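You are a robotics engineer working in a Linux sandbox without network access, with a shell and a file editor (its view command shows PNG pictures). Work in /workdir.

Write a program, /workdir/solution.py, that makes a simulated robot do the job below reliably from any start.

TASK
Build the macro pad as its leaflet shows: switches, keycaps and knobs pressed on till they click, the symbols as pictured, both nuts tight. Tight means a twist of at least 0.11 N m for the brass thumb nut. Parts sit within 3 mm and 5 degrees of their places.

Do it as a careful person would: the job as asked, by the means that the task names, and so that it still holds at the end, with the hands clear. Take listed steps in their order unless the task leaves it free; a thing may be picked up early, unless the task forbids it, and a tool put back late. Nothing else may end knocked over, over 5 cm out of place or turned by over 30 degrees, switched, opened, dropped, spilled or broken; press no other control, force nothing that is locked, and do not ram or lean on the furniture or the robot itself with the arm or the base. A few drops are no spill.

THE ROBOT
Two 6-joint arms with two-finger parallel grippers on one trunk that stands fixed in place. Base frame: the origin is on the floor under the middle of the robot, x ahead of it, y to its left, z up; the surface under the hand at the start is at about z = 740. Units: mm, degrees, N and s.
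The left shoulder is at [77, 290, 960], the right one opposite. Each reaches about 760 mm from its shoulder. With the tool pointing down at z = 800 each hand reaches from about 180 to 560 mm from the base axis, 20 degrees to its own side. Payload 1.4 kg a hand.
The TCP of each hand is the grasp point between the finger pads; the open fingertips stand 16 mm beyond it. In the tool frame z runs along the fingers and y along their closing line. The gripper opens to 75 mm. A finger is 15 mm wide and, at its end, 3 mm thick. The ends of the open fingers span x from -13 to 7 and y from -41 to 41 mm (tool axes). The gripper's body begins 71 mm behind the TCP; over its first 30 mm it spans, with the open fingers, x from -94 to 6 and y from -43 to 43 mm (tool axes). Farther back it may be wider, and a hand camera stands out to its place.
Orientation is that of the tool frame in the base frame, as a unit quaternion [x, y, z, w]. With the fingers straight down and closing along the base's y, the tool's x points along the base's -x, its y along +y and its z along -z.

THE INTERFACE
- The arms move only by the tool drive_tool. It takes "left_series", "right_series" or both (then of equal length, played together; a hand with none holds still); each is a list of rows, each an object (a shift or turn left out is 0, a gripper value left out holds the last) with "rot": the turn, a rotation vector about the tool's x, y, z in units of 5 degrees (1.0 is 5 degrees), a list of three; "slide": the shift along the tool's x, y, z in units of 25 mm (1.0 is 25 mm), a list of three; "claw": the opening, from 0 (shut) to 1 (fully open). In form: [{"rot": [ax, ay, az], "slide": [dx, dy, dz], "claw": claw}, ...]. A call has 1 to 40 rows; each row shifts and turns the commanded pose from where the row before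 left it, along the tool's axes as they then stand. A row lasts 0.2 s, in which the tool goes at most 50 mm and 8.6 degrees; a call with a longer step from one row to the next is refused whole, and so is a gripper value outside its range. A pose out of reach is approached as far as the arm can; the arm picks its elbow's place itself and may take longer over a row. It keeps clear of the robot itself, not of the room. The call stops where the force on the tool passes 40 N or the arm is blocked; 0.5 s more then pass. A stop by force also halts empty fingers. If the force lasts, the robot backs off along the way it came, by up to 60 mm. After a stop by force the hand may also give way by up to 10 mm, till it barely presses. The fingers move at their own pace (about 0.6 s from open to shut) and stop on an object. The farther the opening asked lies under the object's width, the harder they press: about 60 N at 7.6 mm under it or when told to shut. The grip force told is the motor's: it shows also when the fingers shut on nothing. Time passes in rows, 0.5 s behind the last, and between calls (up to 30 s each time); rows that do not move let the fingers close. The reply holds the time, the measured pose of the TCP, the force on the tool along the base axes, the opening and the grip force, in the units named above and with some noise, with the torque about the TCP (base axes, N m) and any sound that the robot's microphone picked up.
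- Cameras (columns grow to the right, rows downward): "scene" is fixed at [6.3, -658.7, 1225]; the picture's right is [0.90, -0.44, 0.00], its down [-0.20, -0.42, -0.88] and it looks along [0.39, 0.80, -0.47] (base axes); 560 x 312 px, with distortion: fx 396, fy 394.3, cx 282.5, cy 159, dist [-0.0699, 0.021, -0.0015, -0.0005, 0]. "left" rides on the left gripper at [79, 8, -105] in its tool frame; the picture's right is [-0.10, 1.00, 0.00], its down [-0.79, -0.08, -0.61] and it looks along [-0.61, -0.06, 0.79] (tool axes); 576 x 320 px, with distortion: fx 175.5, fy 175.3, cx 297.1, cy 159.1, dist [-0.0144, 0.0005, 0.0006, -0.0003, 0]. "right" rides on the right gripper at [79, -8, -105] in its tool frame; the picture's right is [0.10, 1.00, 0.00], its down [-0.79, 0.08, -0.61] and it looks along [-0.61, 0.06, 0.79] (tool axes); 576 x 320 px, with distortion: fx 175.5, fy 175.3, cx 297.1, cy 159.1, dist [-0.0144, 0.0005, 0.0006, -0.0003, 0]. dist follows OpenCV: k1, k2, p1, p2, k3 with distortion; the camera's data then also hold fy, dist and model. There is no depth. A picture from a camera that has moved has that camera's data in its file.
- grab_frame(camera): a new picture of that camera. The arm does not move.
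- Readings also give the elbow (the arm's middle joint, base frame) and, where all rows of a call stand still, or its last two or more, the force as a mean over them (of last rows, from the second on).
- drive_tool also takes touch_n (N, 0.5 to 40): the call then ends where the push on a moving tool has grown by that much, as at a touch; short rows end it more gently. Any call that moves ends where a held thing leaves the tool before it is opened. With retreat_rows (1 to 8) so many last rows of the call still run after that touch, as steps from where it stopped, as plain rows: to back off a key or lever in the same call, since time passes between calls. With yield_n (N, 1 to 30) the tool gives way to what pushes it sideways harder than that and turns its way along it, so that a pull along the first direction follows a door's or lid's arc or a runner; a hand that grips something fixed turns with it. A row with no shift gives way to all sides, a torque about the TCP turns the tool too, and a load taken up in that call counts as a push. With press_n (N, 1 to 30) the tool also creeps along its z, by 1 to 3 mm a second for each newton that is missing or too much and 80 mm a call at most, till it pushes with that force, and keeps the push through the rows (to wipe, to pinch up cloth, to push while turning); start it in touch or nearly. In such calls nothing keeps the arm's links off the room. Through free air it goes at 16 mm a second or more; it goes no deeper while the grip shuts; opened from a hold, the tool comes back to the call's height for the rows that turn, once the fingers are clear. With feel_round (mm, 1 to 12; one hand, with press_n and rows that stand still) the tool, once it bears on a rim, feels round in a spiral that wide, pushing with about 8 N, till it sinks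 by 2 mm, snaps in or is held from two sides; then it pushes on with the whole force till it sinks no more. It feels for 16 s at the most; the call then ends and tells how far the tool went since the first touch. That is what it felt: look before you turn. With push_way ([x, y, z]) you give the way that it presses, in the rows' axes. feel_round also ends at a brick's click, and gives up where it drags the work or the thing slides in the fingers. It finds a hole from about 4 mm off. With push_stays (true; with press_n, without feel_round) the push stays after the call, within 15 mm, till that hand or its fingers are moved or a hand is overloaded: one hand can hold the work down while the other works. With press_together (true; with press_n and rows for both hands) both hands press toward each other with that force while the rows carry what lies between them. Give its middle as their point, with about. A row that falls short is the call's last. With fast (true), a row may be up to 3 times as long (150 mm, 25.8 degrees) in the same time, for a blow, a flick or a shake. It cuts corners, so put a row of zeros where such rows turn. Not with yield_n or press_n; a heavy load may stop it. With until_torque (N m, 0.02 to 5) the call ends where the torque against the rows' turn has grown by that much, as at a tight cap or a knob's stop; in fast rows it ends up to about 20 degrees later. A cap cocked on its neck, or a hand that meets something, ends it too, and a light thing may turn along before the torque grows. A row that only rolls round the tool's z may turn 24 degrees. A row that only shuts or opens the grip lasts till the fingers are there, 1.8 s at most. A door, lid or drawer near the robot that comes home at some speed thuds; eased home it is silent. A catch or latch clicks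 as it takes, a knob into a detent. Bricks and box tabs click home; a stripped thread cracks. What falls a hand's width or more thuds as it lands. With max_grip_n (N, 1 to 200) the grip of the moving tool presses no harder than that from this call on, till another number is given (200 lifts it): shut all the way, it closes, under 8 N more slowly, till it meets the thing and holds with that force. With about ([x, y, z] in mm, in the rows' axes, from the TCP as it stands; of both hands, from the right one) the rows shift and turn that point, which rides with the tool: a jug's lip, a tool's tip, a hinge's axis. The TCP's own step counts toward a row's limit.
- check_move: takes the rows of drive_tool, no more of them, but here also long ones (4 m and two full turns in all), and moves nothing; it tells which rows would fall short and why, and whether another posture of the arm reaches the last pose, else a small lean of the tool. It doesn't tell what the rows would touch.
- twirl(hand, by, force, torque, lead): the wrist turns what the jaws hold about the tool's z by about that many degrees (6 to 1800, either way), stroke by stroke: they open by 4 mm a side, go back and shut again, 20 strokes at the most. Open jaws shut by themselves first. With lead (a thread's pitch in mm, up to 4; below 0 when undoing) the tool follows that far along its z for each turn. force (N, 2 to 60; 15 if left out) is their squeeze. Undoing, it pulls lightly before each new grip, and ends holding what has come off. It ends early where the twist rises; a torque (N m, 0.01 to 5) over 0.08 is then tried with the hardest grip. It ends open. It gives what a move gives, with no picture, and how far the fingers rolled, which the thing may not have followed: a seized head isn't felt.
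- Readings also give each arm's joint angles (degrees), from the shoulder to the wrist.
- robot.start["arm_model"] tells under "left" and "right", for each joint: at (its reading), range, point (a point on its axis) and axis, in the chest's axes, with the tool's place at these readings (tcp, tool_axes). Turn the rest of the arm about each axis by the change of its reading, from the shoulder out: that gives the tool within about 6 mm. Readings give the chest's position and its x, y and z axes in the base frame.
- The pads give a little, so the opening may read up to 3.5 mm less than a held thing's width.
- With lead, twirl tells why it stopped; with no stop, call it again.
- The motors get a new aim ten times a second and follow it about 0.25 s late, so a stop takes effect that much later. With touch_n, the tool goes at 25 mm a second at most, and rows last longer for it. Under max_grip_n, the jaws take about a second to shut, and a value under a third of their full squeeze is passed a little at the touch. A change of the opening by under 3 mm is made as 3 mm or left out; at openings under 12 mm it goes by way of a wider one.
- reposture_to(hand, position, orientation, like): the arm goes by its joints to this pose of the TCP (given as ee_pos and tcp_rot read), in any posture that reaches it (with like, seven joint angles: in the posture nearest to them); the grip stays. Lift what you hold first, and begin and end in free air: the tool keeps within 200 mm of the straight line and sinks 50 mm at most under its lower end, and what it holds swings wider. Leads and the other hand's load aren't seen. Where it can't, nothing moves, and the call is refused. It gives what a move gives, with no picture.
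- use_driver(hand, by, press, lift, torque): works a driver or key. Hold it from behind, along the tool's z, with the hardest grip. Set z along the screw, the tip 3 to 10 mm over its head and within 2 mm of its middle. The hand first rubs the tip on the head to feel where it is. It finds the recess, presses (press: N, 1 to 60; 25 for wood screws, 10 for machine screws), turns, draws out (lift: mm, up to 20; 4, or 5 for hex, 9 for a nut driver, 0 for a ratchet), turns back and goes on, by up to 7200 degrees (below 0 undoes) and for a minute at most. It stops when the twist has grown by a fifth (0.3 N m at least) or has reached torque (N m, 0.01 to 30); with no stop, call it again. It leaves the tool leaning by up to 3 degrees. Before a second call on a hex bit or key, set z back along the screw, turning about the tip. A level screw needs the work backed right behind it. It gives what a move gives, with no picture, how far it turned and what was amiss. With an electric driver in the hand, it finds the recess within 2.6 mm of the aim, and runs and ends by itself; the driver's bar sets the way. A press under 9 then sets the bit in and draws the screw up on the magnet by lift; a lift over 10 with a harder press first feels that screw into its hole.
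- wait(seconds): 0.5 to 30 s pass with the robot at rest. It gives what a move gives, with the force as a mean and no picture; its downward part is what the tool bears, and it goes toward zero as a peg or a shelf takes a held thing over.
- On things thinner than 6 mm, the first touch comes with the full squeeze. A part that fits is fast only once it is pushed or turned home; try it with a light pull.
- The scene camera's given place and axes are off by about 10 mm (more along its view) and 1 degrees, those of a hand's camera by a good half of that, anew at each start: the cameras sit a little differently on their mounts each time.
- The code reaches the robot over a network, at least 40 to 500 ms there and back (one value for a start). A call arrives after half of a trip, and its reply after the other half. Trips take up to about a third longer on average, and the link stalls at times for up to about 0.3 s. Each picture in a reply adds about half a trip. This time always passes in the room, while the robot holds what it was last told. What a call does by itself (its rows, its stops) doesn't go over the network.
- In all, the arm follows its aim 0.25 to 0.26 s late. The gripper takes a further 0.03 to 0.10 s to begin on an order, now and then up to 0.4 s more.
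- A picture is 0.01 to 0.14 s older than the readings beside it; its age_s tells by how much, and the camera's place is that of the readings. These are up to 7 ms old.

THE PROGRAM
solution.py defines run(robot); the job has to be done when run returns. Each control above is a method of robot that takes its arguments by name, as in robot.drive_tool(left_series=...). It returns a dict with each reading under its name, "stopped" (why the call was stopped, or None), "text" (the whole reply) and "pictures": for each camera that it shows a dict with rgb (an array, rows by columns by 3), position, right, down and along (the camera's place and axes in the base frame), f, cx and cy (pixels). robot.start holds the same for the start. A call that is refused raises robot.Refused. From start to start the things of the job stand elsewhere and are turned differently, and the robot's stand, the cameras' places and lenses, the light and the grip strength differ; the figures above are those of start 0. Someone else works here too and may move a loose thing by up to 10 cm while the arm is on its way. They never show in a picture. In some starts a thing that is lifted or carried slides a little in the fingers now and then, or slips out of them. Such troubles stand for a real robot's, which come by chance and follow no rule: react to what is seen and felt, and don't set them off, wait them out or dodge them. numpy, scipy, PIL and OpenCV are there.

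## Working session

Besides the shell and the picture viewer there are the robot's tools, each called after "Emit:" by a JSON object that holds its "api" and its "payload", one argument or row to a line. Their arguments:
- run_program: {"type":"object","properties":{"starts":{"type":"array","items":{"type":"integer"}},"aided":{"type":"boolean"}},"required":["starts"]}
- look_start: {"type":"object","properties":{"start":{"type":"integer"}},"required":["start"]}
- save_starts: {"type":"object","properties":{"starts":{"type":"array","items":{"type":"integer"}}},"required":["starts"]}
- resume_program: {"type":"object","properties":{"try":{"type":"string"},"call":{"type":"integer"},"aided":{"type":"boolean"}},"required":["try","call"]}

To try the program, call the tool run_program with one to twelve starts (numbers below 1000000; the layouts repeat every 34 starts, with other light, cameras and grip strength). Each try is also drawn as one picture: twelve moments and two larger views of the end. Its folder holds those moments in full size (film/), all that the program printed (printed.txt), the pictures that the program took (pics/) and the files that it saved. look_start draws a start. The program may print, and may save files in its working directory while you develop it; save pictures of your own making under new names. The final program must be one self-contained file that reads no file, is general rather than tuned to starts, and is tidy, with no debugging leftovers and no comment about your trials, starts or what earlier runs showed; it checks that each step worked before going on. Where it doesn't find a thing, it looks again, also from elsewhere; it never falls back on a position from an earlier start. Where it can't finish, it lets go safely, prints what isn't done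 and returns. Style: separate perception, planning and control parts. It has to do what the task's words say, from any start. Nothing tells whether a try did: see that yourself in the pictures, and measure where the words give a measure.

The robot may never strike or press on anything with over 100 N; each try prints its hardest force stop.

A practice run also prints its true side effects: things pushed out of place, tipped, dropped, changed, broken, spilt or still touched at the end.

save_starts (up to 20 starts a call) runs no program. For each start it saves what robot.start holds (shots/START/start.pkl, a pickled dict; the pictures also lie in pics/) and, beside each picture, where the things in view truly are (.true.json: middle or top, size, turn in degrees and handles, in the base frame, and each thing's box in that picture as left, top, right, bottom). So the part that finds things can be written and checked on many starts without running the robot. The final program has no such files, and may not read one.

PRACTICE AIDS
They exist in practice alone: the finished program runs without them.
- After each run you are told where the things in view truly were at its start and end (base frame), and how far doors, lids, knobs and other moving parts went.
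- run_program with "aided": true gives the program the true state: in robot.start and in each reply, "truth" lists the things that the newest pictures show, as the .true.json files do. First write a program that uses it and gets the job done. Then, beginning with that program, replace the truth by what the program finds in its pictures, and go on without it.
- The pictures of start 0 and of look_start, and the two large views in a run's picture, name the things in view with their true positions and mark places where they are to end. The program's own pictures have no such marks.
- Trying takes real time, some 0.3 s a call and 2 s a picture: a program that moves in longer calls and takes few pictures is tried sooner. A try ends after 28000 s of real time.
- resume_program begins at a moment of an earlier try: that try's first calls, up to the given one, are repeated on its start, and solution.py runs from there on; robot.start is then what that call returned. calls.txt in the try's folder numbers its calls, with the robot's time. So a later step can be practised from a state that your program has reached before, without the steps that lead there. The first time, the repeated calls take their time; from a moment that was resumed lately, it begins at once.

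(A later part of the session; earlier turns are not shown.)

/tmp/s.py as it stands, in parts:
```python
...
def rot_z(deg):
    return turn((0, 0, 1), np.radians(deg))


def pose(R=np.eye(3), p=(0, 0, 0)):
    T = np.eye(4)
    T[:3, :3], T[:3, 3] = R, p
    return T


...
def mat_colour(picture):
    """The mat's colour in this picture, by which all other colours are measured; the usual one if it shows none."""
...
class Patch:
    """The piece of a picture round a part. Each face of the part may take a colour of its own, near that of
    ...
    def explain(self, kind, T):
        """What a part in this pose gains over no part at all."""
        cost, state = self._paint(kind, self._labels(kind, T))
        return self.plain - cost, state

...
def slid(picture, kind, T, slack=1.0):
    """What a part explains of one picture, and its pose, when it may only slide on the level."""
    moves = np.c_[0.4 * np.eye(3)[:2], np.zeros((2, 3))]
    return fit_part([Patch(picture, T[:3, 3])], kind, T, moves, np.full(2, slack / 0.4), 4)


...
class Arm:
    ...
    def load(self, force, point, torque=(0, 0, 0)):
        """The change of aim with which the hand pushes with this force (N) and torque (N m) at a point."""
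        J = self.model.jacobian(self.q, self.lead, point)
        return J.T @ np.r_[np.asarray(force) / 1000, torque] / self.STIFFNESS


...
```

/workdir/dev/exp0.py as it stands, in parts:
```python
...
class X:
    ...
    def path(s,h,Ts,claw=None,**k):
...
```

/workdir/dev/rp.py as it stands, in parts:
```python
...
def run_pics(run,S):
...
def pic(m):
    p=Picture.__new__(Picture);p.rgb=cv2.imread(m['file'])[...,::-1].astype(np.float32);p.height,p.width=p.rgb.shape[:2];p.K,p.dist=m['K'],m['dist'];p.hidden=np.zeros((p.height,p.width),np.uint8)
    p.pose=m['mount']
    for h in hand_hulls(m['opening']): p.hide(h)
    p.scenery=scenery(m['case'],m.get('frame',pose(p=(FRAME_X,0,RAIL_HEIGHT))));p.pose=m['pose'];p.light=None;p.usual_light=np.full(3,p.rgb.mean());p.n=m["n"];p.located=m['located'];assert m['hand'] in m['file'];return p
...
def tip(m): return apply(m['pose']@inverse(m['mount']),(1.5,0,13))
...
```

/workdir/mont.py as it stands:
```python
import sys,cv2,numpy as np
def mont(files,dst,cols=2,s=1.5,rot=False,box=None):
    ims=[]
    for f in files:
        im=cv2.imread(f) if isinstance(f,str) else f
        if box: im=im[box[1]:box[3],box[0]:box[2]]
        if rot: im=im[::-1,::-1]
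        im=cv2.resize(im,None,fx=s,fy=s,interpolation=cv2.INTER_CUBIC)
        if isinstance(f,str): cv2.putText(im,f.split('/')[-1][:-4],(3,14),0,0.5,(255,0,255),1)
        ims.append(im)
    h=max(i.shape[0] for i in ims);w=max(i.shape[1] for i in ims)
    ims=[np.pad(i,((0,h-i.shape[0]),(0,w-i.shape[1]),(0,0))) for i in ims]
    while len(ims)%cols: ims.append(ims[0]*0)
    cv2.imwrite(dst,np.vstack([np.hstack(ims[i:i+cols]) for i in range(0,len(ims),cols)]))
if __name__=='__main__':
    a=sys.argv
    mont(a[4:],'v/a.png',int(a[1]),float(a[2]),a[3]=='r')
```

```bash
cd /workdir; cat src/d_parts.py
```

```text
# =============================================================================
# Perception: the small parts, by drawing them and comparing with the pictures
# =============================================================================
def mat_colour(picture):
    """The mat's colour in this picture, by which all other colours are measured; the usual one if it shows none."""
    if picture.light is None:
        spots = np.array([(x, y, 0) for x in (-105, -100, -12, 98, 106) for y in range(-280, 281, 10)]
                         + [(x, y, 0) for x in range(-80, 81, 20) for y in (-280, -180, -150, 150, 180, 280)], float)
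        uv = picture.project(spots)
        clear = picture.shows(uv[None])[0] & (picture.local(spots)[:, 2] > 30)
        clear &= ~behind(picture.eye, spots + 0.5 * UP, picture.scenery)
        picture.light = np.median(picture.sample(uv[None, clear])[0], 0) if clear.sum() > 10 else picture.usual_light
    return picture.light


def shades(colours, reference):
    """Colours against a reference, as redness, blueness and brightness."""
    red, green, blue = np.moveaxis(np.log((colours + 6) / (reference + 6)), -1, 0)
    return np.stack([red - green, blue - green, (red + green + blue) / 3], -1)


def oddness(pictures, kind, middle):
    """How badly the colour round this point suits a kind of part, in squared deviations."""
    core = middle + np.array(np.meshgrid(*[(-4, -2, 0, 2, 4)] * 2, (-3, 0, 3))).reshape(3, -1).T
    seen = np.vstack([shades(p.sample(p.project(core)[None])[0], mat_colour(p)) for p in pictures])
    mean, deviation = LOOKS[kind.name]
    return (((np.median(seen, 0) - mean) / deviation) ** 2).sum()


def smoothing(count, sigma):
    weights = np.exp(-0.5 * ((np.arange(count)[:, None] - np.arange(count)) / sigma) ** 2)
    return (weights / weights.sum(1, keepdims=True)).astype(np.float32)


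class Patch:
    """The piece of a picture round a part. Each face of the part may take a colour of its own, near that of
    its material, and each face of the known things round it any; slow changes, such as shadows, count little."""
    FINE, NOISE, FIRM, KEEP = 3, 0.07, 0.001, 0.15

    def __init__(self, picture, middle, radius=17.0):
        self.picture, self.middle = picture, np.array(middle, float)
        ball = picture.project(middle + radius * np.vstack([np.eye(3), -np.eye(3), unit(corners([-1] * 3, [1] * 3))]))
        self.low = np.floor(ball.min(0))
        self.size = tuple(np.clip(np.ceil(ball.max(0)) - self.low + 1, 8, 80).astype(int)[::-1])
        height, width = self.size
        self.uv = self.low + np.stack(np.meshgrid(np.arange(width), np.arange(height)), -1)
        self.valid = picture.shows(self.uv).astype(np.float32)
        self.pixel = (np.arange(height * self.FINE)[:, None] // self.FINE * width
                      + np.arange(width * self.FINE) // self.FINE).ravel()
        self.blur, self.wide = ([smoothing(n, sigma) for n in self.size] for sigma in (picture.blur, 2.0))
        self.norm = (1 - self.KEEP) / (self.wide[0] @ self.valid @ self.wide[1].T + 1e-6)
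        self.light = mat_colour(picture).astype(np.float32)
        self.seen = self._detail(self._cut(np.zeros((1, 2)))[0])
        self.backdrop, self.screen = self._scenery()
        self.plain = self._paint(KINDS[0], self.backdrop)[0]

    def _cut(self, shifts):
        """The patch at each of these shifts: shifts by colours by rows by columns."""
        uv = (self.uv + shifts[:, None, None]).reshape(-1, self.size[1], 2)
        return np.moveaxis((self.picture.sample(uv) / self.light).reshape(len(shifts), *self.size, 3), -1, 1)

    def _detail(self, layers):
        layers = layers * self.valid
        layers = layers - self.wide[0] @ layers @ self.wide[1].T * self.norm * self.valid
        return layers.reshape(*layers.shape[:-2], -1)

    def _fine(self, points):
        """Where these points fall on the fine grid, in sixteenths."""
        uv = (self.picture.project(points) - self.low + 0.5) * self.FINE - 0.5
        return np.rint(np.clip(uv, -999, 999) * 16).astype(np.int32)

    def _scenery(self):
        """Labels for the faces of the known things, and where those stand in front of the part."""
        labels, screen = np.zeros((2, *np.multiply(self.size, self.FINE)), np.uint8)
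        label = Kind.LABELS
        for T, half in self.picture.scenery:
            middle, eye = apply(inverse(T), [self.middle, self.picture.eye])
            near = np.array([np.maximum(middle - 60, -half), np.minimum(middle + 60, half)])
            apart = np.abs(middle) > half
            in_front = apart.any() and (np.sign(middle) * eye < half)[apart].all()
            for axis in np.flatnonzero((np.abs(eye) > half) & (near[0] <= near[1]).all()):
                face, label = near.copy(), label - 1
                face[:, axis] = np.sign(eye[axis]) * half[axis]
                outline = cv2.convexHull(self._fine(apply(T, corners(*face))))
                cv2.fillConvexPoly(labels, outline, label, shift=4)
                if in_front:
                    cv2.fillConvexPoly(screen, outline, 255, shift=4)
        return labels, screen

    def _labels(self, kind, T, alone=False):
        eye = (self.picture.eye - T[:3, 3]) @ T[:3, :3]
        faces = np.flatnonzero(((eye - kind.middles) * kind.normals).sum(1) > 0)
        uv = self._fine(apply(T, kind.points))
        labels = np.zeros_like(self.backdrop) if alone else self.backdrop.copy()
        for i in faces[np.argsort(-np.abs(kind.middles[faces, 2] - eye[2]))]:
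            cv2.fillConvexPoly(labels, uv[kind.spans[i]], kind.labels[i], shift=4)
        return labels if alone else cv2.copyTo(self.backdrop, self.screen, labels)

    def _layers(self, kind, labels):
        """The labels in view, the detail that each adds to the picture and how firm its colour is."""
        labels = labels.ravel()
        used = np.flatnonzero(np.bincount(labels))
        index = np.zeros(used[-1] + 1, int)
        index[used] = np.arange(len(used))
        cover = np.bincount(index[labels] * self.valid.size + self.pixel, minlength=len(used) * self.valid.size)
        cover = cover.astype(np.float32).reshape(-1, *self.size) / self.FINE ** 2
        firm = kind.firmness[used] * (self.FIRM * ((cover * self.valid).sum((1, 2)) + 2))[:, None, None]
        return used, self._detail(self.blur[0] @ cover @ self.blur[1].T), firm

    @staticmethod
    def _normal(weighted, layers, firm):
        normal = np.einsum("ij,kl->ikjl", weighted @ layers.T, np.eye(3))
        each = np.arange(len(layers))
        normal[each, :, each, :] += firm
        return normal.reshape(3 * len(layers), -1)

    def scanner(self, places):
        """A function that tells, for a part at each of these places, how much of the detail it explains."""
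        stack = self._detail(self._cut(self.picture.project(places) - self.picture.project(self.middle)))
        energy = (stack ** 2).sum((1, 2)).mean()
        plain = (stack @ self._detail(self.valid)) ** 2 / ((self._detail(self.valid) ** 2).sum() + 1e-6)

        def scan(kind, R):
            T = pose(R, self.middle + (kind.depth(R) - 8) * UP)
            used, layers, firm = self._layers(kind, self._labels(kind, T, alone=True))
            pull = np.einsum("ikl,il->ik", firm, kind.colours[used])
            match = (stack.reshape(-1, layers.shape[1]) @ layers.T).reshape(len(places), 3, -1)
            match = (match.transpose(0, 2, 1) + pull).reshape(len(places), -1)
            explained = (match.T * np.linalg.solve(self._normal(layers, layers, firm), match.T)).sum(0)
            return (explained - (pull * kind.colours[used]).sum() - plain.sum(1)) / np.sqrt(energy + 1e-6)

        return scan

    def _paint(self, kind, labels):
        """Finds the best colours for these labels, and what is then left unexplained."""
        used, layers, firm = self._layers(kind, labels)
        pull, weight = np.einsum("ikl,il->ik", firm, kind.colours[used]), np.ones(self.valid.size, np.float32)
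        for _ in range(2):
            weighted = layers * weight
            colours = np.linalg.solve(self._normal(weighted, layers, firm), (weighted @ self.seen.T + pull).ravel())
            colours = colours.reshape(-1, 3)
            rest = self.seen - colours.T.astype(np.float32) @ layers
            weight = 1 / (1 + (rest ** 2).sum(0) / self.NOISE ** 2)
        odd = colours - kind.colours[used]
        palette = kind.colours.astype(np.float32)
        palette[used] = colours
        cost = np.einsum("ik,ikl,il", odd, firm, odd) / self.NOISE ** 2 - np.log(weight).sum()
        return cost, (palette, layers, rest, weight)

    def explain(self, kind, T):
        """What a part in this pose gains over no part at all."""
        cost, state = self._paint(kind, self._labels(kind, T))
        return self.plain - cost, state

    def draw(self, kind, T, palette):
        image = cv2.resize(palette.take(self._labels(kind, T), 0), self.size[::-1], interpolation=cv2.INTER_AREA)
        return self.blur[0] @ np.moveaxis(image, -1, 0) @ self.blur[1].T

    def slope(self, kind, pairs, state):
        """Normal equations for steps from the first toward the second pose of each pair."""
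        palette, layers, rest, weight = state
        J = self._detail(np.array([self.draw(kind, b, palette) - self.draw(kind, a, palette) for a, b in pairs])) / 2
        weighted = layers * weight
        J = J - J @ weighted.T @ np.linalg.inv(weighted @ layers.T + 3 * np.eye(len(layers), dtype=np.float32)) @ layers
        pull = (J * weight).reshape(len(J), -1) / self.NOISE ** 2
        return pull @ J.reshape(len(J), -1).T, pull @ rest.ravel()


def fit_part(patches, kind, T, moves, limits, rounds=5):
    """Refines a part's pose by the nudges `moves`, each about as often as its limit says at the most.
    Returns what the part explains of the patches, and the pose."""
    def judge(x):
        found = [patch.explain(kind, nudged(T, x @ moves)) for patch in patches]
        return sum(gain for gain, _ in found) - ((x / limits) ** 2).sum(), x, [state for _, state in found]

    gain, x, states = judge(np.zeros(len(moves)))
    for _ in range(rounds):
        pairs = [(nudged(T, x @ moves - move), nudged(T, x @ moves + move)) for move in moves]
        normal, pull = np.diag(0.2 + 1.0 / limits ** 2), -x / limits ** 2
        for patch, state in zip(patches, states):
            more = patch.slope(kind, pairs, state)
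            normal, pull = normal + more[0], pull + more[1]
        step = np.linalg.solve(normal, pull)
        trials = (judge(x + stride * step) for stride in (2.5, 1))
        better = next((trial for trial in trials if trial[0] > gain), None)
        if better is None:
            break
        gain, x, states = better
    return gain, nudged(T, x @ moves)


def freedoms(kind, T, tipping=True, slack=(4.0, 4.0, 1.0), slack_deg=8.0):
    """The nudges (0.4 mm or 2.5 degrees) that a part standing or lying about may take, and their limits."""
    axes = list(T[:3, :2].T) * bool(tipping) + [T[:3, 2]] * bool(kind.period)
    moves = [np.r_[0.4 * axis, 0, 0, 0] for axis in np.eye(3)] + [np.r_[0, 0, 0, np.radians(2.5) * a] for a in axes]
    return np.array(moves), np.r_[np.divide(slack, 0.4), [slack_deg / 2.5] * len(axes)]


def resting(kind, R, xy, floor=ground):
    return pose(R, np.r_[xy[:2], floor(xy) + kind.depth(R)])


def scan_kinds(pictures, kinds, xy, reach, floor):
    """For every kind and attitude the best place round xy: (score, kind, pose), the best first."""
    steps = np.arange(-reach, reach + 0.1, 1.5)
    places = np.array([(xy[0] + x, xy[1] + y, 8) for x in steps for y in steps if np.hypot(x, y) < reach + 1])
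    places[:, 2] += floor(places)
    middle = np.r_[xy[:2], floor(xy) + 8]
    scanners = [Patch(picture, middle).scanner(places) for picture in pictures]
    found = []
    for kind in kinds:
        for R in kind.attitudes():
            scores = sum(scan(kind, R) for scan in scanners)
            found.append((scores.max(), kind, resting(kind, R, places[scores.argmax()], floor)))
    return sorted(found, key=lambda entry: -entry[0])


def same_way(kind, A, B):
    """Whether two poses of a part differ too little to be told apart by a rough search."""
    turned = wrap(yaw_of(inverse(A) @ B), kind.period) if kind.period and tilt_of(A) < 1 else 0
    return A[:3, 2] @ B[:3, 2] > 0.85 and abs(turned) < 40


def likely_kinds(pictures, kinds, middle):
    """The kinds whose colour is seen at or near this point."""
    near = middle + np.array([(0, 0, 0), (4, 0, 0), (-4, 0, 0), (0, 4, 0), (0, -4, 0)])
    odd = np.array([min(oddness(pictures, kind, point) for point in near) for kind in kinds])
    return [kind for kind, value in zip(kinds, odd) if value < odd.min() + 22]


def recognise(pictures, kinds, xy, reach=9.0, floor=ground):
    """What lies round xy, and how: (merit for each picture, kind, pose), the best first."""
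    kinds = likely_kinds(pictures, kinds, np.r_[xy[:2], floor(xy) + 8])
    rough = []
    for rank, (_, kind, T) in enumerate(scan_kinds(pictures, kinds, xy, reach, floor)):
        rivals = [U for other, U in rough if other is kind]
        first = not any((tilt_of(U) < 1) == (tilt_of(T) < 1) for U in rivals)
        if not any(same_way(kind, T, U) for U in rivals) and (len(rough) < 4 or first and rank < 60):
            rough.append((kind, T))
    patches = [Patch(picture, rough[0][1][:3, 3], 19) for picture in pictures]

    def judge(kind, T, rounds):
        tipped = 1 < tilt_of(T) < 179
        gain, T = fit_part(patches, kind, T, *freedoms(kind, T, tipped, (4.0, 4.0, 3.0 if tipped else 1.0)), rounds)
        gain = min(gain / len(patches), 3 * np.median([patch.explain(kind, T)[0] for patch in patches]))
        return gain - 6 * min(oddness(pictures, kind, T[:3, 3]), 40) - 8 * (tilt_of(T) > 1), kind, T

    found = sorted((judge(kind, T, 2) for kind, T in rough), key=lambda entry: -entry[0])
    found = [judge(kind, T, 4) if merit > 0.7 * found[0][0] else (merit, kind, T) for merit, kind, T in found]
    return sorted(found, key=lambda entry: -entry[0])


def slid(picture, kind, T, slack=1.0):
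    """What a part explains of one picture, and its pose, when it may only slide on the level."""
    moves = np.c_[0.4 * np.eye(3)[:2], np.zeros((2, 3))]
    return fit_part([Patch(picture, T[:3, 3])], kind, T, moves, np.full(2, slack / 0.4), 4)


def seen_height(pictures, seat):
    """The height of a part's underside as the pictures show it, or None if it is not upright in its seat."""
    kind = seat.kind
    patches = [Patch(picture, seat.at((seat.home + seat.mouth) / 2)[:3, 3], 21) for picture in pictures]

    def explained(T):
        return np.mean([patch.explain(kind, T)[0] for patch in patches])

    T = max((seat.at(height) for height in np.arange(seat.home, seat.mouth + 0.5)), key=explained)
    T = fit_part(patches, kind, T, np.c_[0.4 * np.eye(3), np.zeros((3, 3))], np.array([0.7, 0.7, 5.0]))[1]
    level = T[2, 3] - kind.height / 2
    _, _, rival = recognise(pictures, [kind], T[:3, 3], 4.5, lambda xy: np.full(xy.shape[:-1], level))[0]
    astray = tilt_of(rival) > 15 or np.linalg.norm((rival[:3, 3] - T[:3, 3])[:2]) > 3
    log("   height", explained(T), explained(rival), T[:3, 3] - seat.at(0)[:3, 3], rival, pictures)
    if explained(T) > 50 and not (astray and explained(rival) > 1.3 * explained(T) + 30):
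        return T[2, 3] - seat.at(0)[2, 3]
    return None


def lookalikes(kind, T):
    """A pose and those easily taken for it: a keycap's at each quarter turn, a round part's end for end."""
    if kind.family == "keycap" and tilt_of(T) < 10:
        return [T @ pose(rot_z(90 * quarter)) for quarter in range(4)]
    if not kind.period:
        return [T, shifted(T @ pose(rot_x(180)), T[:3, 2] * (4, 4, 0) * (kind is NUT))]
    return [T]


def picture_votes(picture, kind, T):
    """How well each of the lookalikes suits the picture; one picture's say is limited."""
    gains = np.array([slid(picture, kind, U)[0] for U in lookalikes(kind, slid(picture, kind, T)[1])])
    return np.maximum(gains - gains.max(), -40)
```

```bash
cd /workdir/dev; export OMP_NUM_THREADS=1 OPENBLAS_NUM_THREADS=1; awk '$1>=1064 && $1<=1101' ../runs/045_start16/log.txt | cut -c1-200; python rp.py 45 16 157,-141,-6,32 1019 1028 1037 1046 1055 1064-1101; cat lib.py
```

```text
1064 hover 166 168 161 11.0 [157.1 -141.2 -5.6]y-84t0 [157.1 -141.5 -5.4]y-83t0 #1064 <white [158 -141 -6] y-84 t0>
1099 closed 12.0 17.8 [-0.9 1.3 -0.2][-0.2 -0.3 0.8] [2.1 0.0 15.6] wanted [2.8 0.0 13.0] <white [154 -141 -3] y-84 t96> case[20.5 -1.4]4.1
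1101    held 64.2 -0.72 0.99 -0.99 
import os;os.environ["OPENBLAS_NUM_THREADS"]="1"
import glob,pickle,sys,time,json,os
sys.path.insert(0,'/workdir')
from mont import mont
for _f in sorted(glob.glob('/workdir/src/[a-z]_*.py')): exec(compile(open(_f).read(),_f,'exec'))
cv2.setNumThreads(1)
np.set_printoptions(suppress=True,precision=2,linewidth=170)
def draw_edges(pic,bodies,s=2):
    im=cv2.resize(pic.rgb[...,::-1].astype(np.uint8),None,fx=s,fy=s,interpolation=cv2.INTER_CUBIC)
    for b in bodies:
        e=b.edges;X=apply(b.pose,e[:,:3]);v=(pic.eye-X)@b.pose[:3,:3]
        k=np.where(e[:,15]==0,(v*e[:,6:9]).sum(1)*(v*e[:,9:12]).sum(1)<0,True)&(pic.local(X)[:,2]>10)
        for (u,v),kind in zip((pic.project(X[k])+.5)*s-.5,e[k,15]):
            if 0<=u<im.shape[1]-1 and 0<=v<im.shape[0]-1: im[int(round(v)),int(round(u))]=(255,0,255) if kind<2 else (0,255,0)
    return im
def log(*w): pass
```

View /workdir/v/a.png

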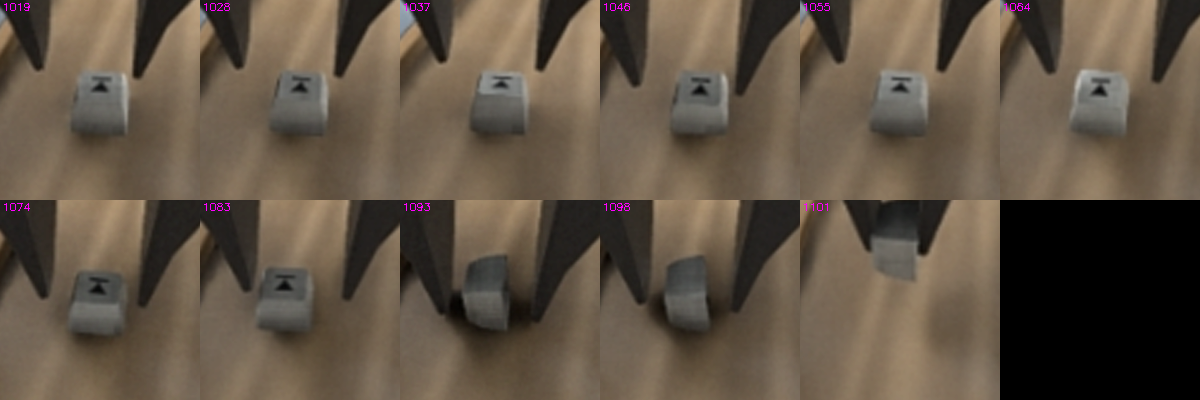

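```bash
cd /workdir/dev; export OMP_NUM_THREADS=1 OPENBLAS_NUM_THREADS=1; cat > /tmp/a.py <<'E'
import sys;sys.path.insert(0,'/workdir/dev')
from rp import *
M=run_pics(45,16)
K=KEYCAPS[0]
for n in (1012,1019,1022,1024,1026,1028,1037,1046,1055,1064,1074,1083):
    if n not in M: continue
    p=pic(M[n]);T=pose(rot_z(-84),(157.3,-141.1,-5.65))
    l=mat_colour(p);print(n,M[n]['located'],l,p.light is p.usual_light,end=' ')
    g,U=slid(p,K,T,3);pa=Patch(p,U[:3,3]);c,st=pa.explain(K,U);print(round(g),U[:3,3],round(pa.plain),st[0][[0,1,2,3,4,6]].round(1).tolist())
E
python /tmp/a.py; grep -h " closed " ../runs/04[0-5]_*/log.txt | awk '{w=$4; o=$3; k=int(w+.5); d=o-w; print k, d}' | sort -n -k1,1 -k2,2 | awk '{a[$1]=a[$1]" "sprintf("%.1f",$2)} END{for(k in a) print k":"a[k]}' | sort -n | cut -c1-900
```

```text
1019 True [103.82 113.82 122.5 ] False 21 [ 157.3  -141.1    -5.65] 806 [[0.800000011920929, 0.6000000238418579, 0.5], [0.4000000059604645, 0.4000000059604645, 0.30000001192092896], [0.699999988079071, 0.6000000238418579, 0.6000000238418579], [1.2000000476837158, 1.100000023841858, 1.0], [1.600000023841858, 1.399999976158142, 1.399999976158142], [0.800000011920929, 0.699999988079071, 0.6000000238418579]]
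1022 True [83.53 91.27 98.25] False 1172 [ 157.77 -140.92   -5.65] 2190 [[0.8999999761581421, 0.699999988079071, 0.6000000238418579], [1.600000023841858, 1.399999976158142, 1.399999976158142], [1.0, 0.8999999761581421, 0.800000011920929], [1.5, 1.2999999523162842, 1.2000000476837158], [1.600000023841858, 1.399999976158142, 1.399999976158142], [1.899999976158142, 1.7000000476837158, 1.600000023841858]]
1024 True [ 84.87  93.   100.94] False 1000 [ 157.47 -141.16   -5.65] 2449 [[1.100000023841858, 0.8999999761581421, 0.699999988079071], [1.5, 1.2999999523162842, 1.2000000476837158], [1.600000023841858, 1.399999976158142, 1.399999976158142], [1.600000023841858, 1.399999976158142, 1.399999976158142], [1.5, 1.399999976158142, 1.2999999523162842], [2.0, 1.899999976158142, 1.7000000476837158]]
1026 True [119.43 131.19 140.31] False 618 [ 157.79 -141.25   -5.65] 1609 [[0.699999988079071, 0.6000000238418579, 0.5], [0.8999999761581421, 0.800000011920929, 0.800000011920929], [0.6000000238418579, 0.6000000238418579, 0.5], [1.600000023841858, 1.399999976158142, 1.399999976158142], [1.600000023841858, 1.399999976158142, 1.399999976158142], [1.399999976158142, 1.2999999523162842, 1.2000000476837158]]
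1028 True [107.5  117.53 126.81] False -44 [ 157.07 -141.32   -5.65] 787 [[0.800000011920929, 0.6000000238418579, 0.5], [0.10000000149011612, 0.10000000149011612, 0.10000000149011612], [0.699999988079071, 0.6000000238418579, 0.6000000238418579], [1.100000023841858, 1.0, 0.8999999761581421], [1.600000023841858, 1.399999976158142, 1.399999976158142], [0.699999988079071, 0.6000000238418579, 0.6000000238418579]]
1037 True [116.1  125.16 132.89] False 21 [ 157.3  -141.1    -5.65] 951 [[0.800000011920929, 0.699999988079071, 0.5], [1.600000023841858, 1.399999976158142, 1.399999976158142], [0.699999988079071, 0.6000000238418579, 0.5], [1.0, 0.8999999761581421, 0.800000011920929], [1.600000023841858, 1.399999976158142, 1.399999976158142], [0.8999999761581421, 0.800000011920929, 0.800000011920929]]
1046 True [ 98.38 108.2  117.54] False 21 [ 157.03 -141.15   -5.65] 847 [[0.800000011920929, 0.6000000238418579, 0.5], [0.30000001192092896, 0.30000001192092896, 0.30000001192092896], [0.800000011920929, 0.699999988079071, 0.6000000238418579], [1.2000000476837158, 1.0, 0.8999999761581421], [1.600000023841858, 1.399999976158142, 1.399999976158142], [0.699999988079071, 0.6000000238418579, 0.6000000238418579]]
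1055 True [111.21 121.73 131.09] False 31 [ 157.07 -141.16   -5.65] 862 [[0.800000011920929, 0.6000000238418579, 0.5], [0.30000001192092896, 0.30000001192092896, 0.30000001192092896], [0.699999988079071, 0.699999988079071, 0.6000000238418579], [1.100000023841858, 1.0, 0.8999999761581421], [1.600000023841858, 1.399999976158142, 1.399999976158142], [0.8999999761581421, 0.800000011920929, 0.699999988079071]]
1064 True [101.75 112.02 121.75] False 165 [ 157.04 -141.24   -5.65] 985 [[0.800000011920929, 0.6000000238418579, 0.5], [2.5, 2.200000047683716, 2.0999999046325684], [0.800000011920929, 0.699999988079071, 0.699999988079071], [1.100000023841858, 1.0, 0.8999999761581421], [1.600000023841858, 1.399999976158142, 1.399999976158142], [0.8999999761581421, 0.8999999761581421, 0.800000011920929]]
1074 True [ 91.91 100.88 109.03] False -103 [ 156.38 -141.2    -5.65] 805 [[0.699999988079071, 0.6000000238418579, 0.4000000059604645], [-0.20000000298023224, -0.20000000298023224, -0.20000000298023224], [0.800000011920929, 0.699999988079071, 0.699999988079071], [0.699999988079071, 0.6000000238418579, 0.6000000238418579], [1.600000023841858, 1.399999976158142, 1.399999976158142], [0.6000000238418579, 0.5, 0.5]]
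1083 True [104.83 114.55 124.63] False -292 [ 156.66 -139.82   -5.65] 790 [[0.699999988079071, 0.6000000238418579, 0.5], [1.100000023841858, 1.0, 0.8999999761581421], [0.699999988079071, 0.6000000238418579, 0.6000000238418579], [0.699999988079071, 0.6000000238418579, 0.5], [1.600000023841858, 1.399999976158142, 1.399999976158142], [0.6000000238418579, 0.5, 0.5]]
15: -14.5 -14.5 -14.5 -14.5 -14.5 -14.5 -14.5 -14.5 -14.5 -13.4 -2.7 -1.7 -1.7 -1.7 -1.7 -1.7 -1.6 -1.6 -1.5 -1.5 -1.5 -1.5 -1.5 -1.5 -1.5 -0.2 -0.2 -0.2 -0.1 -0.1 -0.1 -0.1 -0.1 -0.1 -0.1 -0.1 -0.1 -0.1 -0.1 -0.1 -0.1 -0.1 -0.1 -0.1 -0.1 -0.1 -0.1 -0.1 -0.1 -0.1 -0.1 -0.1 -0.1 -0.1 -0.1 -0.1 -0.1 -0.1 -0.1 -0.1 -0.1 -0.1 -0.1 -0.1 -0.1 -0.1 -0.1 -0.1 -0.1 -0.1 -0.1 -0.1 -0.1 -0.1 -0.1 -0.1 -0.1 -0.1 -0.1 -0.1 -0.1 -0.1 -0.1 -0.1 -0.1 -0.1 -0.1 -0.1 -0.1 -0.1 -0.1 -0.1 -0.1 -0.1 -0.1 -0.1 -0.1 -0.1 -0.1 -0.1 -0.1 -0.1 -0.1 -0.1 -0.1 -0.1 0.0 0.0 0.0 0.0 0.0 0.0 0.0 0.0 0.0 0.0 0.0 0.0 0.0 0.0 0.0 0.0 0.0 0.0 0.0 0.0 0.0 0.0 0.0 0.0 0.0 0.1 0.1 0.1 0.1 0.1 0.1 0.1 0.1 0.1 0.1 0.1 0.1 0.1 0.1 0.1 0.1 0.1 0.1 0.1 0.2 0.2 0.2 0.2 0.2 0.2 0.2 0.2 0.3 0.3 0.3 0.3 0.3 0.3
17: -17.1 -17.1 -17.0 -17.0 -17.0 -17.0 -13.8 -12.9 -1.4 -1.4 -1.3 -1.2 -1.2 -1.2 -1.2 -1.2 -1.2 -1.1 -1.1 -1.1 -1.1 -1.1 -1.0 -1.0 -1.0 -0.9 -0.9 -0.8 -0.7 -0.7 -0.5 -0.5 -0.5 -0.5 -0.5 -0.5 -0.5 -0.5 -0.5 -0.5 -0.4 -0.4 -0.4 -0.4 -0.4 -0.3 -0.3 -0.3 -0.3 -0.3 -0.3 -0.3 -0.2 -0.2 -0.2 -0.2 -0.2 -0.1 0.0 0.1
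18: -5.8 -2.0 -1.8 -1.7 -1.7 -1.6 -1.5 -1.5 -1.4 -1.3 -1.3 -1.3 -1.2 -1.2 -1.2 -1.2 -1.2 -1.1 -1.0 -1.0 -1.0 -1.0 -1.0 -0.9 -0.9 -0.8 -0.8 -0.8 -0.8 -0.8 -0.8 -0.8 -0.8 -0.8 -0.8 -0.8 -0.8 -0.7 -0.7 -0.7 -0.7 -0.7 -0.7 -0.7 -0.6 -0.6 -0.6 -0.6 -0.6 -0.6 -0.6 -0.6 -0.6 -0.6 -0.6 -0.6 -0.6 -0.6 -0.6 -0.6 -0.6 -0.6 -0.6 -0.6 -0.6 -0.6 -0.6 -0.6 -0.6 -0.6 -0.6 -0.6 -0.5 -0.5 -0.5 -0.5 -0.5 -0.5 -0.5 -0.5 -0.5 -0.5 -0.5 -0.5 -0.5 -0.5 -0.5 -0.5 -0.5 -0.5 -0.5 -0.5 -0.5 -0.5 -0.5 -0.5 -0.4 -0.4 -0.4 -0.4 -0.4 -0.4 -0.4 -0.4 -0.4 -0.4 -0.4 -0.4 -0.4 -0.4 -0.4 -0.4 -0.4 -0.4 -0.4 -0.4 -0.4 -0.4 -0.4 -0.4 -0.3 -0.3 -0.3 -0.3 -0.3 -0.3 -0.3 -0.3 -0.3 -0.3 -0.3 -0.3 -0.3 -0.3 -0.3 -0.3 -0.3 -0.3 -0.3 -0.2 -0.2 -0.2 -0.2 -0.2 -0.2 -0.2 -0.2 -0.2 -0.2 -0.2 -0.2 -0.2 -0.2 0.0
20: -4.0
22: -5.3 -4.4 -2.3 -1.8 -1.4 -1.2 -1.2 -1.2 -1.2 -1.2 -1.1 -1.1 -1.1 -1.1 -1.1 -1.1 -1.1 -1.1 -1.0 -1.0 -1.0 -1.0 -1.0 -1.0 -1.0 -1.0 -1.0 -1.0 -1.0 -1.0 -1.0 -1.0 -1.0 -0.9 -0.9 -0.9 -0.9 -0.9 -0.9 -0.9 -0.9 -0.9 -0.9 -0.9 -0.9 -0.8 -0.8 -0.8 -0.8 -0.8 -0.8 -0.7 -0.6 -0.6
23: -22.5 -5.4
```

```bash
cd /workdir/dev; export OMP_NUM_THREADS=1 OPENBLAS_NUM_THREADS=1; cat > /tmp/b.py <<'E'
import sys;sys.path.insert(0,'/workdir/dev')
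from rp import *
def moves(d):
    M=[]
    with open(d+'/moves.pk','rb') as f:
        while 1:
            try: M.append(pickle.load(f))
            except EOFError: break
    return M
M=moves('/workdir/runs/045_start16');P=run_pics(45,16)
for m in M:
    if 1063<=m['n']<=1100:
        print(m['n'],m['by'],'q',np.degrees(m['q']).round(1),'lead',np.degrees(m['aims'][-1]-m['q']).round(1),'z',round(m['z'],1),m['force'].round(0))
        if m['n']+1 in P: print('    tip',tip(P[m['n']+1]),P[m['n']+1]['located'])
print(np.degrees(m['band']))
E
python /tmp/b.py
```

```text
1063 follow q [ 11.   73.3  32.2  71.7  80.  -83. ] lead [ 0.2  1.3 -1.9  1.   0.2 -0.4] z 28.9 [7. 1. 1.]
    tip [ 158.37 -140.93   14.85] True
1065 follow q [ 11.   74.5  32.8  70.7  79.9 -83. ] lead [ 0.2  0.1  0.8 -0.6  0.1 -0.1] z 14.4 [-3. -1.  1.]
1066 correct q [ 10.9  74.3  30.9  70.8  79.9 -82.9] lead [ 0.3 -0.6  1.5 -0.7  0.1  0. ] z 24.0 [6. 1. 1.]
1067 correct q [ 11.   74.9  32.4  71.8  79.9 -82.9] lead [ 0.3  0.3  0.3 -0.1 -0.   0.2] z 13.4 [-12.  -2.   2.]
1068 correct q [ 11.1  74.8  30.6  71.8  79.9 -82.9] lead [ 0.2 -0.8  1.3 -0.7 -0.1  0.2] z 20.9 [ 4. -1. -0.]
1069 correct q [ 11.   75.1  31.8  72.2  79.8 -83. ] lead [ 0.2  0.4  0.2  0.  -0.   0.4] z 14.1 [4. 1. 0.]
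1070 correct q [ 11.1  75.1  31.1  72.1  79.9 -82.6] lead [ 0.2 -0.8  0.3 -0.7 -0.1  0.1] z 16.5 [-5. -2. -1.]
1071 correct q [ 11.   74.8  31.4  71.2  79.8 -82.7] lead [ 0.2 -0.5 -0.1 -0.1 -0.  -0. ] z 17.5 [-6. -0. -1.]
1072 correct q [ 11.1  74.8  30.7  72.   79.9 -82.7] lead [ 0.1 -0.5  0.6 -0.3 -0.1 -0. ] z 21.0 [ 1.  0. -0.]
1073 correct q [ 11.   74.8  32.5  71.   79.9 -82.7] lead [ 0.1  0.6 -1.1  0.9 -0.1 -0.1] z 13.2 [-6. -1.  1.]
    tip [ 154.9  -140.01    0.63] True
1075 correct q [ 11.   74.5  32.3  71.5  79.8 -82.9] lead [ 0.1 -0.5 -1.   0.5  0.1 -0.4] z 16.6 [-5. -1. -1.]
1076 correct q [ 11.1  74.2  32.1  70.5  80.  -83.3] lead [ 0.  -0.2 -0.9  0.6 -0.1 -0.3] z 20.7 [10.  1. -1.]
1077 correct q [ 11.1  74.1  35.6  70.2  79.9 -83.3] lead [-0.1  0.7 -3.2  1.6 -0.2 -0.4] z 6.7 [-9. -2.  0.]
1078 correct q [ 10.8  73.8  34.8  69.2  79.9 -83.6] lead [-0.1 -1.  -1.3  0.3 -0.2 -0.4] z 11.5 [-6. -0. -1.]
1079 correct q [ 10.9  73.6  33.7  69.8  79.9 -83.6] lead [ 0.  -1.1 -0.4  0.2 -0.3 -0.3] z 18.3 [-2.  0. -2.]
1080 correct q [ 11.   72.4  35.3  69.3  79.9 -83.6] lead [-0.   0.1 -2.   1.2 -0.3 -0.1] z 22.6 [ 9.  1. -2.]
1081 correct q [ 10.9  72.6  36.1  69.7  79.7 -83.6] lead [ 0.1  0.5 -0.4  0.4 -0.3 -0.1] z 17.7 [-6. -1.  1.]
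1082 correct q [ 10.9  72.6  35.8  68.8  79.5 -83.5] lead [ 0.2  0.5 -0.2  0.1 -0.1 -0.2] z 19.0 [10.  2. -0.]
    tip [ 155.93 -139.56    3.68] True
1084 follow q [ 11.1  73.2  35.8  67.9  79.8 -84. ] lead [ 0.   1.3 -0.9  0.1  0.2 -0.3] z 11.8 [6. 1. 1.]
1085 correct q [ 10.8  73.9  36.   68.1  79.7 -84. ] lead [ 0.1  0.9  0.2 -0.   0.3 -0.2] z 5.4 [ 8.  1. -0.]
1086 correct q [ 11.   73.9  36.1  68.   79.8 -84. ] lead [ 0.  -0.7 -0.4 -0.   0.1 -0.2] z 3.6 [-4. -1. -2.]
1087 correct q [ 11.   73.6  34.3  68.6  79.7 -84. ] lead [ 0.1 -0.7  1.2 -0.6  0.3 -0.1] z 14.6 [11.  1.  0.]
1088 correct q [ 11.   73.2  35.8  69.3  79.9 -84. ] lead [ 0.1  1.2  0.1 -0.3  0.2  0. ] z 12.1 [ 8.  1. -0.]
1089 correct q [ 11.1  73.4  36.9  67.9  79.8 -84. ] lead [ 0.   1.3 -0.8  0.1 -0.2  0.1] z 5.5 [-3.  0.  0.]
1090 correct q [ 11.1  73.2  35.6  68.1  79.8 -84. ] lead [-0.1 -0.5  0.4 -0.8 -0.2  0.2] z 12.2 [ 4.  2. -2.]
1091 correct q [ 11.   73.4  36.3  67.4  79.8 -83.8] lead [-0.1  0.5 -0.1 -0.2 -0.2  0.1] z 8.2 [8. 1. 0.]
1092 correct q [ 11.   73.5  37.1  67.5  79.7 -83.8] lead [-0.1  0.5 -0.8  0.3 -0.1  0.1] z 4.0 [ 6.  2. -1.]
    tip [ 153.43 -139.33   -8.27] True
1094 correct q [ 11.1  73.4  36.7  66.8  79.7 -79.8] lead [ 0.2 -0.7 -0.5  0.  -0.1  0.4] z 6.1 [-8. -1. -1.]
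1095 correct q [ 11.2  73.2  35.6  67.9  79.7 -78.8] lead [ 0.2 -0.6  0.5 -0.6 -0.1  0.6] z 12.9 [ 4. -0. -1.]
1096 correct q [ 11.3  73.4  37.6  66.5  79.7 -78.1] lead [ 0.2  0.6 -1.2  0.6 -0.1  0.5] z 3.5 [-1. -1.  2.]
1097 correct q [ 11.3  73.2  37.   66.9  79.7 -77.7] lead [ 0.3 -0.6 -0.8  0.4  0.2  0.2] z 7.1 [ 7.  1. -2.]
    tip [ 153.05 -137.49   -5.2 ] True
1099 fingers q [ 11.3  73.1  36.8  67.1  79.7 -77.8] lead [ 0.1 -0.1  0.1 -0.2 -0.   0.1] z 10.1 [11.  1. -0.]
1100 follow q [ 11.3  71.7  33.7  71.   79.7 -77.8] lead [ 0.  -0.6 -0.9  0.7  0.   0.1] z 35.4 [ 6.  1. -2.]
    tip [ 155.56 -136.92   21.8 ] True
[[-0.28 -0.65 -0.62 -0.33 -0.45 -0.42]
 [ 0.28  0.39  0.32  0.39  0.45  0.42]]
```

```bash
cd /workdir; sed -n 95,200p src/a_geometry.py; cat src/e_estimation.py
```

```text
    """Turns a small nudge of one point of a rigid body into that of the point at this offset."""
    G = np.eye(6)
    G[:3, 3:] = np.cross(np.eye(3), offset).T
    return G


def yaw_of(T):
    return np.degrees(np.arctan2(T[1, 0], T[0, 0]))


def tilt_of(T):
    """Angle between the z axis of T and the vertical, in degrees."""
    return np.degrees(np.arccos(np.clip(T[2, 2], -1, 1)))


def wrap(deg, period=360):
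    return (deg + period / 2) % period - period / 2


def tool_down(yaw=0.0, lean=0.0):
    """Tool axes pointing down; a positive lean lowers the camera's side of the hand."""
    return rot_z(yaw) @ rot_y(-lean) @ np.diag([-1.0, 1.0, -1.0])


class Kinematics:
    """One arm's six joints, from the model that the robot gives at the start."""
    JOINTS = [0, 1, 3, 4, 5, 6]

    def __init__(self, start, hand):
        model = start["arm_model"][hand]
        chest = pose(np.array(start["chest axes"], float).T, start["chest position"])
        self.zero = np.radians(model["at"])[self.JOINTS]
        self.low, self.high = np.radians(model["range"])[self.JOINTS].T
        self.points = apply(chest, np.array(model["point"])[self.JOINTS])
        self.axes = unit(np.array(model["axis"])[self.JOINTS] @ chest[:3, :3].T)
        axes = Rotation.from_matrix(chest[:3, :3] @ np.array(model["tool_axes"]).T).as_matrix()
        self.tool = pose(axes, apply(chest, model["tcp"]))
        wrist = self.points[4] + self.axes[4] * ((self.points[5] - self.points[4]) @ self.axes[4])
        outward = unit(np.cross(self.axes[1], UP))
        self.wrist = apply(inverse(self.tool), wrist)
        self.links = self._flat(np.diff(np.vstack([self.points[:4], wrist]), axis=0), outward)
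        self.swing = self._flat(self.axes[4], outward)
        self.offsets = self.zero - self._angles(self.tool[:3, :3], self.tool[:3, 3])[0]

    def chain(self, q):
        """Tool pose, and the axis and a point of every joint."""
        R, p, axes, points = np.eye(3), np.zeros(3), [], []
        for axis, point, angle in zip(self.axes, self.points, q - self.zero):
            axes.append(R @ axis)
            points.append(R @ point + p)
            R = R @ turn(axis, angle)
            p = points[-1] - R @ point
        return pose(R, p) @ self.tool, np.array(axes), np.array(points)

    def forward(self, q):
        return self.chain(q)[0]

    def jacobian(self, q):
        T, a, points = self.chain(q)
        r = T[:3, 3] - points
        swing = a[:, [1, 2, 0]] * r[:, [2, 0, 1]] - a[:, [2, 0, 1]] * r[:, [1, 2, 0]]
        return T, np.vstack([swing.T, a.T])

    def _flat(self, v, outward):
        """A vector in the arm's upright plane as a complex number."""
        return (v * outward).sum(-1) + 1j * v[..., 2]

    def _angles(self, R, p):
        """The joint angles but for a constant each, in closed form, and the elbow's cosine."""
        wrist = R @ self.wrist + p - self.points[0]
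        outward = unit(wrist * (1, 1, 0))
        side = np.cross(UP, outward)
        roll = R @ (self.axes[5] @ self.tool[:3, :3])
        swing = unit(np.cross(side, roll)) * np.sign(np.cross(self.axes[1], self.axes[5]) @ self.axes[4])
        pitch = self._flat(swing, outward) / self.swing
        span = self._flat(wrist, outward) - self.links[0] - self.links[3] * pitch
        upper, lower = np.abs(self.links[1:3])
        cosine = (np.abs(span) ** 2 - upper ** 2 - lower ** 2) / (2 * upper * lower)
        elbow = np.arccos(np.clip(cosine, -1, 1))
        shoulder = -np.angle(span) - np.angle(upper + lower * np.exp(1j * elbow))

        def between(a, b, axis):
            return np.arctan2((np.cross(a, b) * axis).sum(-1), (a * b).sum(-1))

        return np.stack([np.arctan2(outward[..., 1], outward[..., 0]) * self.axes[0, 2], shoulder, elbow,
                         -np.angle(pitch) - shoulder - elbow, between(side, roll, swing),
                         between(swing, R[..., 0], roll)], -1), cosine

    def solve(self, T):
        """Joint angles for one tool pose or a stack of them; out of reach, the elbow's is overstretched."""
        q, cosine = self._angles(T[..., :3, :3], T[..., :3, 3])
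        q[..., 2] -= np.clip(cosine - 1, 0, 1)
        middle = (self.low + self.high) / 2
        return middle + wrap(q + self.offsets - middle, 2 * np.pi)

    def margin(self, q):
        """How far (degrees) the joints stay from their limits and the elbow from being stretched."""
        limits = np.minimum(q - self.low, self.high - q).min(-1)
        return np.degrees(np.minimum(limits, q[..., 2] - self.offsets[2] - 0.2))


# =============================================================================
# Perception: where a hand truly is
# =============================================================================
class HandModel:
    """Maps joint readings to the true pose of the camera and the tool in the world. A Kalman filter
    learns the errors of the stand, the wrist and the joints from the pictures."""
    STAND, WRIST, OFFSET, GAIN, LEAD, LOCAL = (slice(i, i + 6) for i in range(0, 36, 6))
    MIDDLE = np.radians([15, 40, 80, 60, 90, 0])
    LOCAL_SPREAD = np.radians([0.15, 0.15, 0.2, 0.25, 0.2, 0.3])

    def __init__(self, kinematics, picture):
        self.kinematics = kinematics
        self.given_mount = inverse(kinematics.tool) @ picture.reported
        self.mount, self.mount_covariance, self.mount_fits = self.given_mount, spread(6, 0.5), 0
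        self.begin(np.eye(4))

    def begin(self, board):
        """Starts afresh from a rough pose of the board in the base frame."""
        self.stand = inverse(board)
        self.x = np.zeros(36)
        self.x[self.LEAD] = (-0.4, 0, 0, 0, 0, 0)
        self.P = np.diag(np.r_[np.diag(spread((1, 1, 3), 0.3)), np.diag(spread(5, 2)),
                               np.radians([1, 1, 1.5, 2, 2, 2]) ** 2, np.full(6, 0.015 ** 2),
                               np.full(6, 0.25 ** 2), self.LOCAL_SPREAD ** 2])
        H = carry(self.stand[:3, 3])
        self.P[self.STAND, self.STAND] += H @ spread((12, 12, 0), (0, 0, 2)) @ H.T

    @property
    def base(self):
        """The base frame's pose in the world."""
        return nudged(self.stand, self.x[self.STAND])

    def _camera_on_wrist(self):
        return nudged(np.eye(4), self.x[self.WRIST]) @ self.given_mount

    def _shift(self, lead):
        return self.x[self.OFFSET] + self.x[self.LOCAL] + self.x[self.LEAD] * np.clip(lead, -0.012, 0.012)

    def _true_joints(self, q, lead):
        return q + self._shift(lead) + self.x[self.GAIN] * (q - self.MIDDLE)

    def camera(self, q, lead):
        return self.base @ self.kinematics.forward(self._true_joints(q, lead)) @ self._camera_on_wrist()

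    def tool(self, q, lead=0.0):
        return self.camera(q, lead) @ inverse(self.mount)

    def joints(self, T, lead=0.0):
        """The readings at which the tool has the pose T, or each pose of a stack."""
        q = self.kinematics.solve(inverse(self.base) @ T @ self.mount @ inverse(self._camera_on_wrist()))
        return self.MIDDLE + (q - self._shift(lead) - self.MIDDLE) / (1 + self.x[self.GAIN])

    def jacobian(self, q, lead, point):
        """How a point that rides with the hand moves, in the world, with each joint."""
        base = self.base
        T, J = self.kinematics.jacobian(self._true_joints(q, lead))
        R = np.kron(np.eye(2), base[:3, :3])
        return carry(point - apply(base, T[:3, 3])) @ R @ J

    def predict(self, q, lead):
        """The camera's pose, its covariance and its derivative by the filter's state."""
        camera, base = self.camera(q, lead), self.base
        eye = camera[:3, 3]
        wrist = base @ self.kinematics.forward(self._true_joints(q, lead))
        J = self.jacobian(q, lead, eye)
        H = np.hstack([carry(eye - base[:3, 3]), carry(eye - wrist[:3, 3]) @ np.kron(np.eye(2), wrist[:3, :3]),
                       J, J * (q - self.MIDDLE), J * np.clip(lead, -0.012, 0.012), J])
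        return camera, H @ self.P @ H.T, H

    def moved(self, step):
        """What was learned of the last posture fades with the way that the joints go."""
        keep = np.ones(36)
        keep[self.LOCAL] = np.exp(-0.02 - np.linalg.norm(step) / 1.5 - np.abs(step))
        self.x = self.x * keep
        self.P = self.P * np.outer(keep, keep)
        self.P[self.LOCAL, self.LOCAL] += np.diag((1 - keep[self.LOCAL] ** 2) * self.LOCAL_SPREAD ** 2)

    def learn(self, H, step, before, after):
        """Takes in a fit that moved the camera by `step` and narrowed its covariance."""
        information = np.linalg.inv(after) - np.linalg.inv(before)
        gain = self.P @ H.T @ np.linalg.inv(np.eye(6) + information @ (H @ self.P @ H.T + spread(0.1, 0.03)))
        self.x = self.x + gain @ np.linalg.solve(after, step)
        self.P = self.P - gain @ information @ H @ self.P
        self.P = (self.P + self.P.T) / 2

    def fit_mount(self, picture, opening):
        """Refines the camera's place on the hand from the outline of the empty fingers, or finds it afresh."""
        def match(mount, covariance, reach):
            picture.pose = mount
            fit = EdgeFit(picture, covariance, [Body(finger_edges(opening))]).run(reach)
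            return fit.share_found(), picture.pose, fit.block(picture) + spread(0.03, 0.001)

        sight = -unit(self.given_mount[:3, 3])
        starts = [shifted(self.given_mount, np.array([0, y, 0]) + across * np.cross((0, 1, 0), sight) + along * sight)
                  for y in (-12, 0, 12) for across in (-12, 0, 12) for along in (-24, -8, 8, 24)]
        fresh = max((match(start, spread(6, 0.5), 12) for start in starts), key=lambda found: found[0])
        known = match(self.mount, self.mount_covariance, 4)
        keep = self.mount_fits and known[0] > fresh[0] - 0.1
        share, mount, covariance = known if keep else fresh
        log("mount", share, keep, mount[:3, 3])
        if share > 0.6:
            self.mount, self.mount_covariance, self.mount_fits = mount, covariance, 1 + self.mount_fits * keep
```

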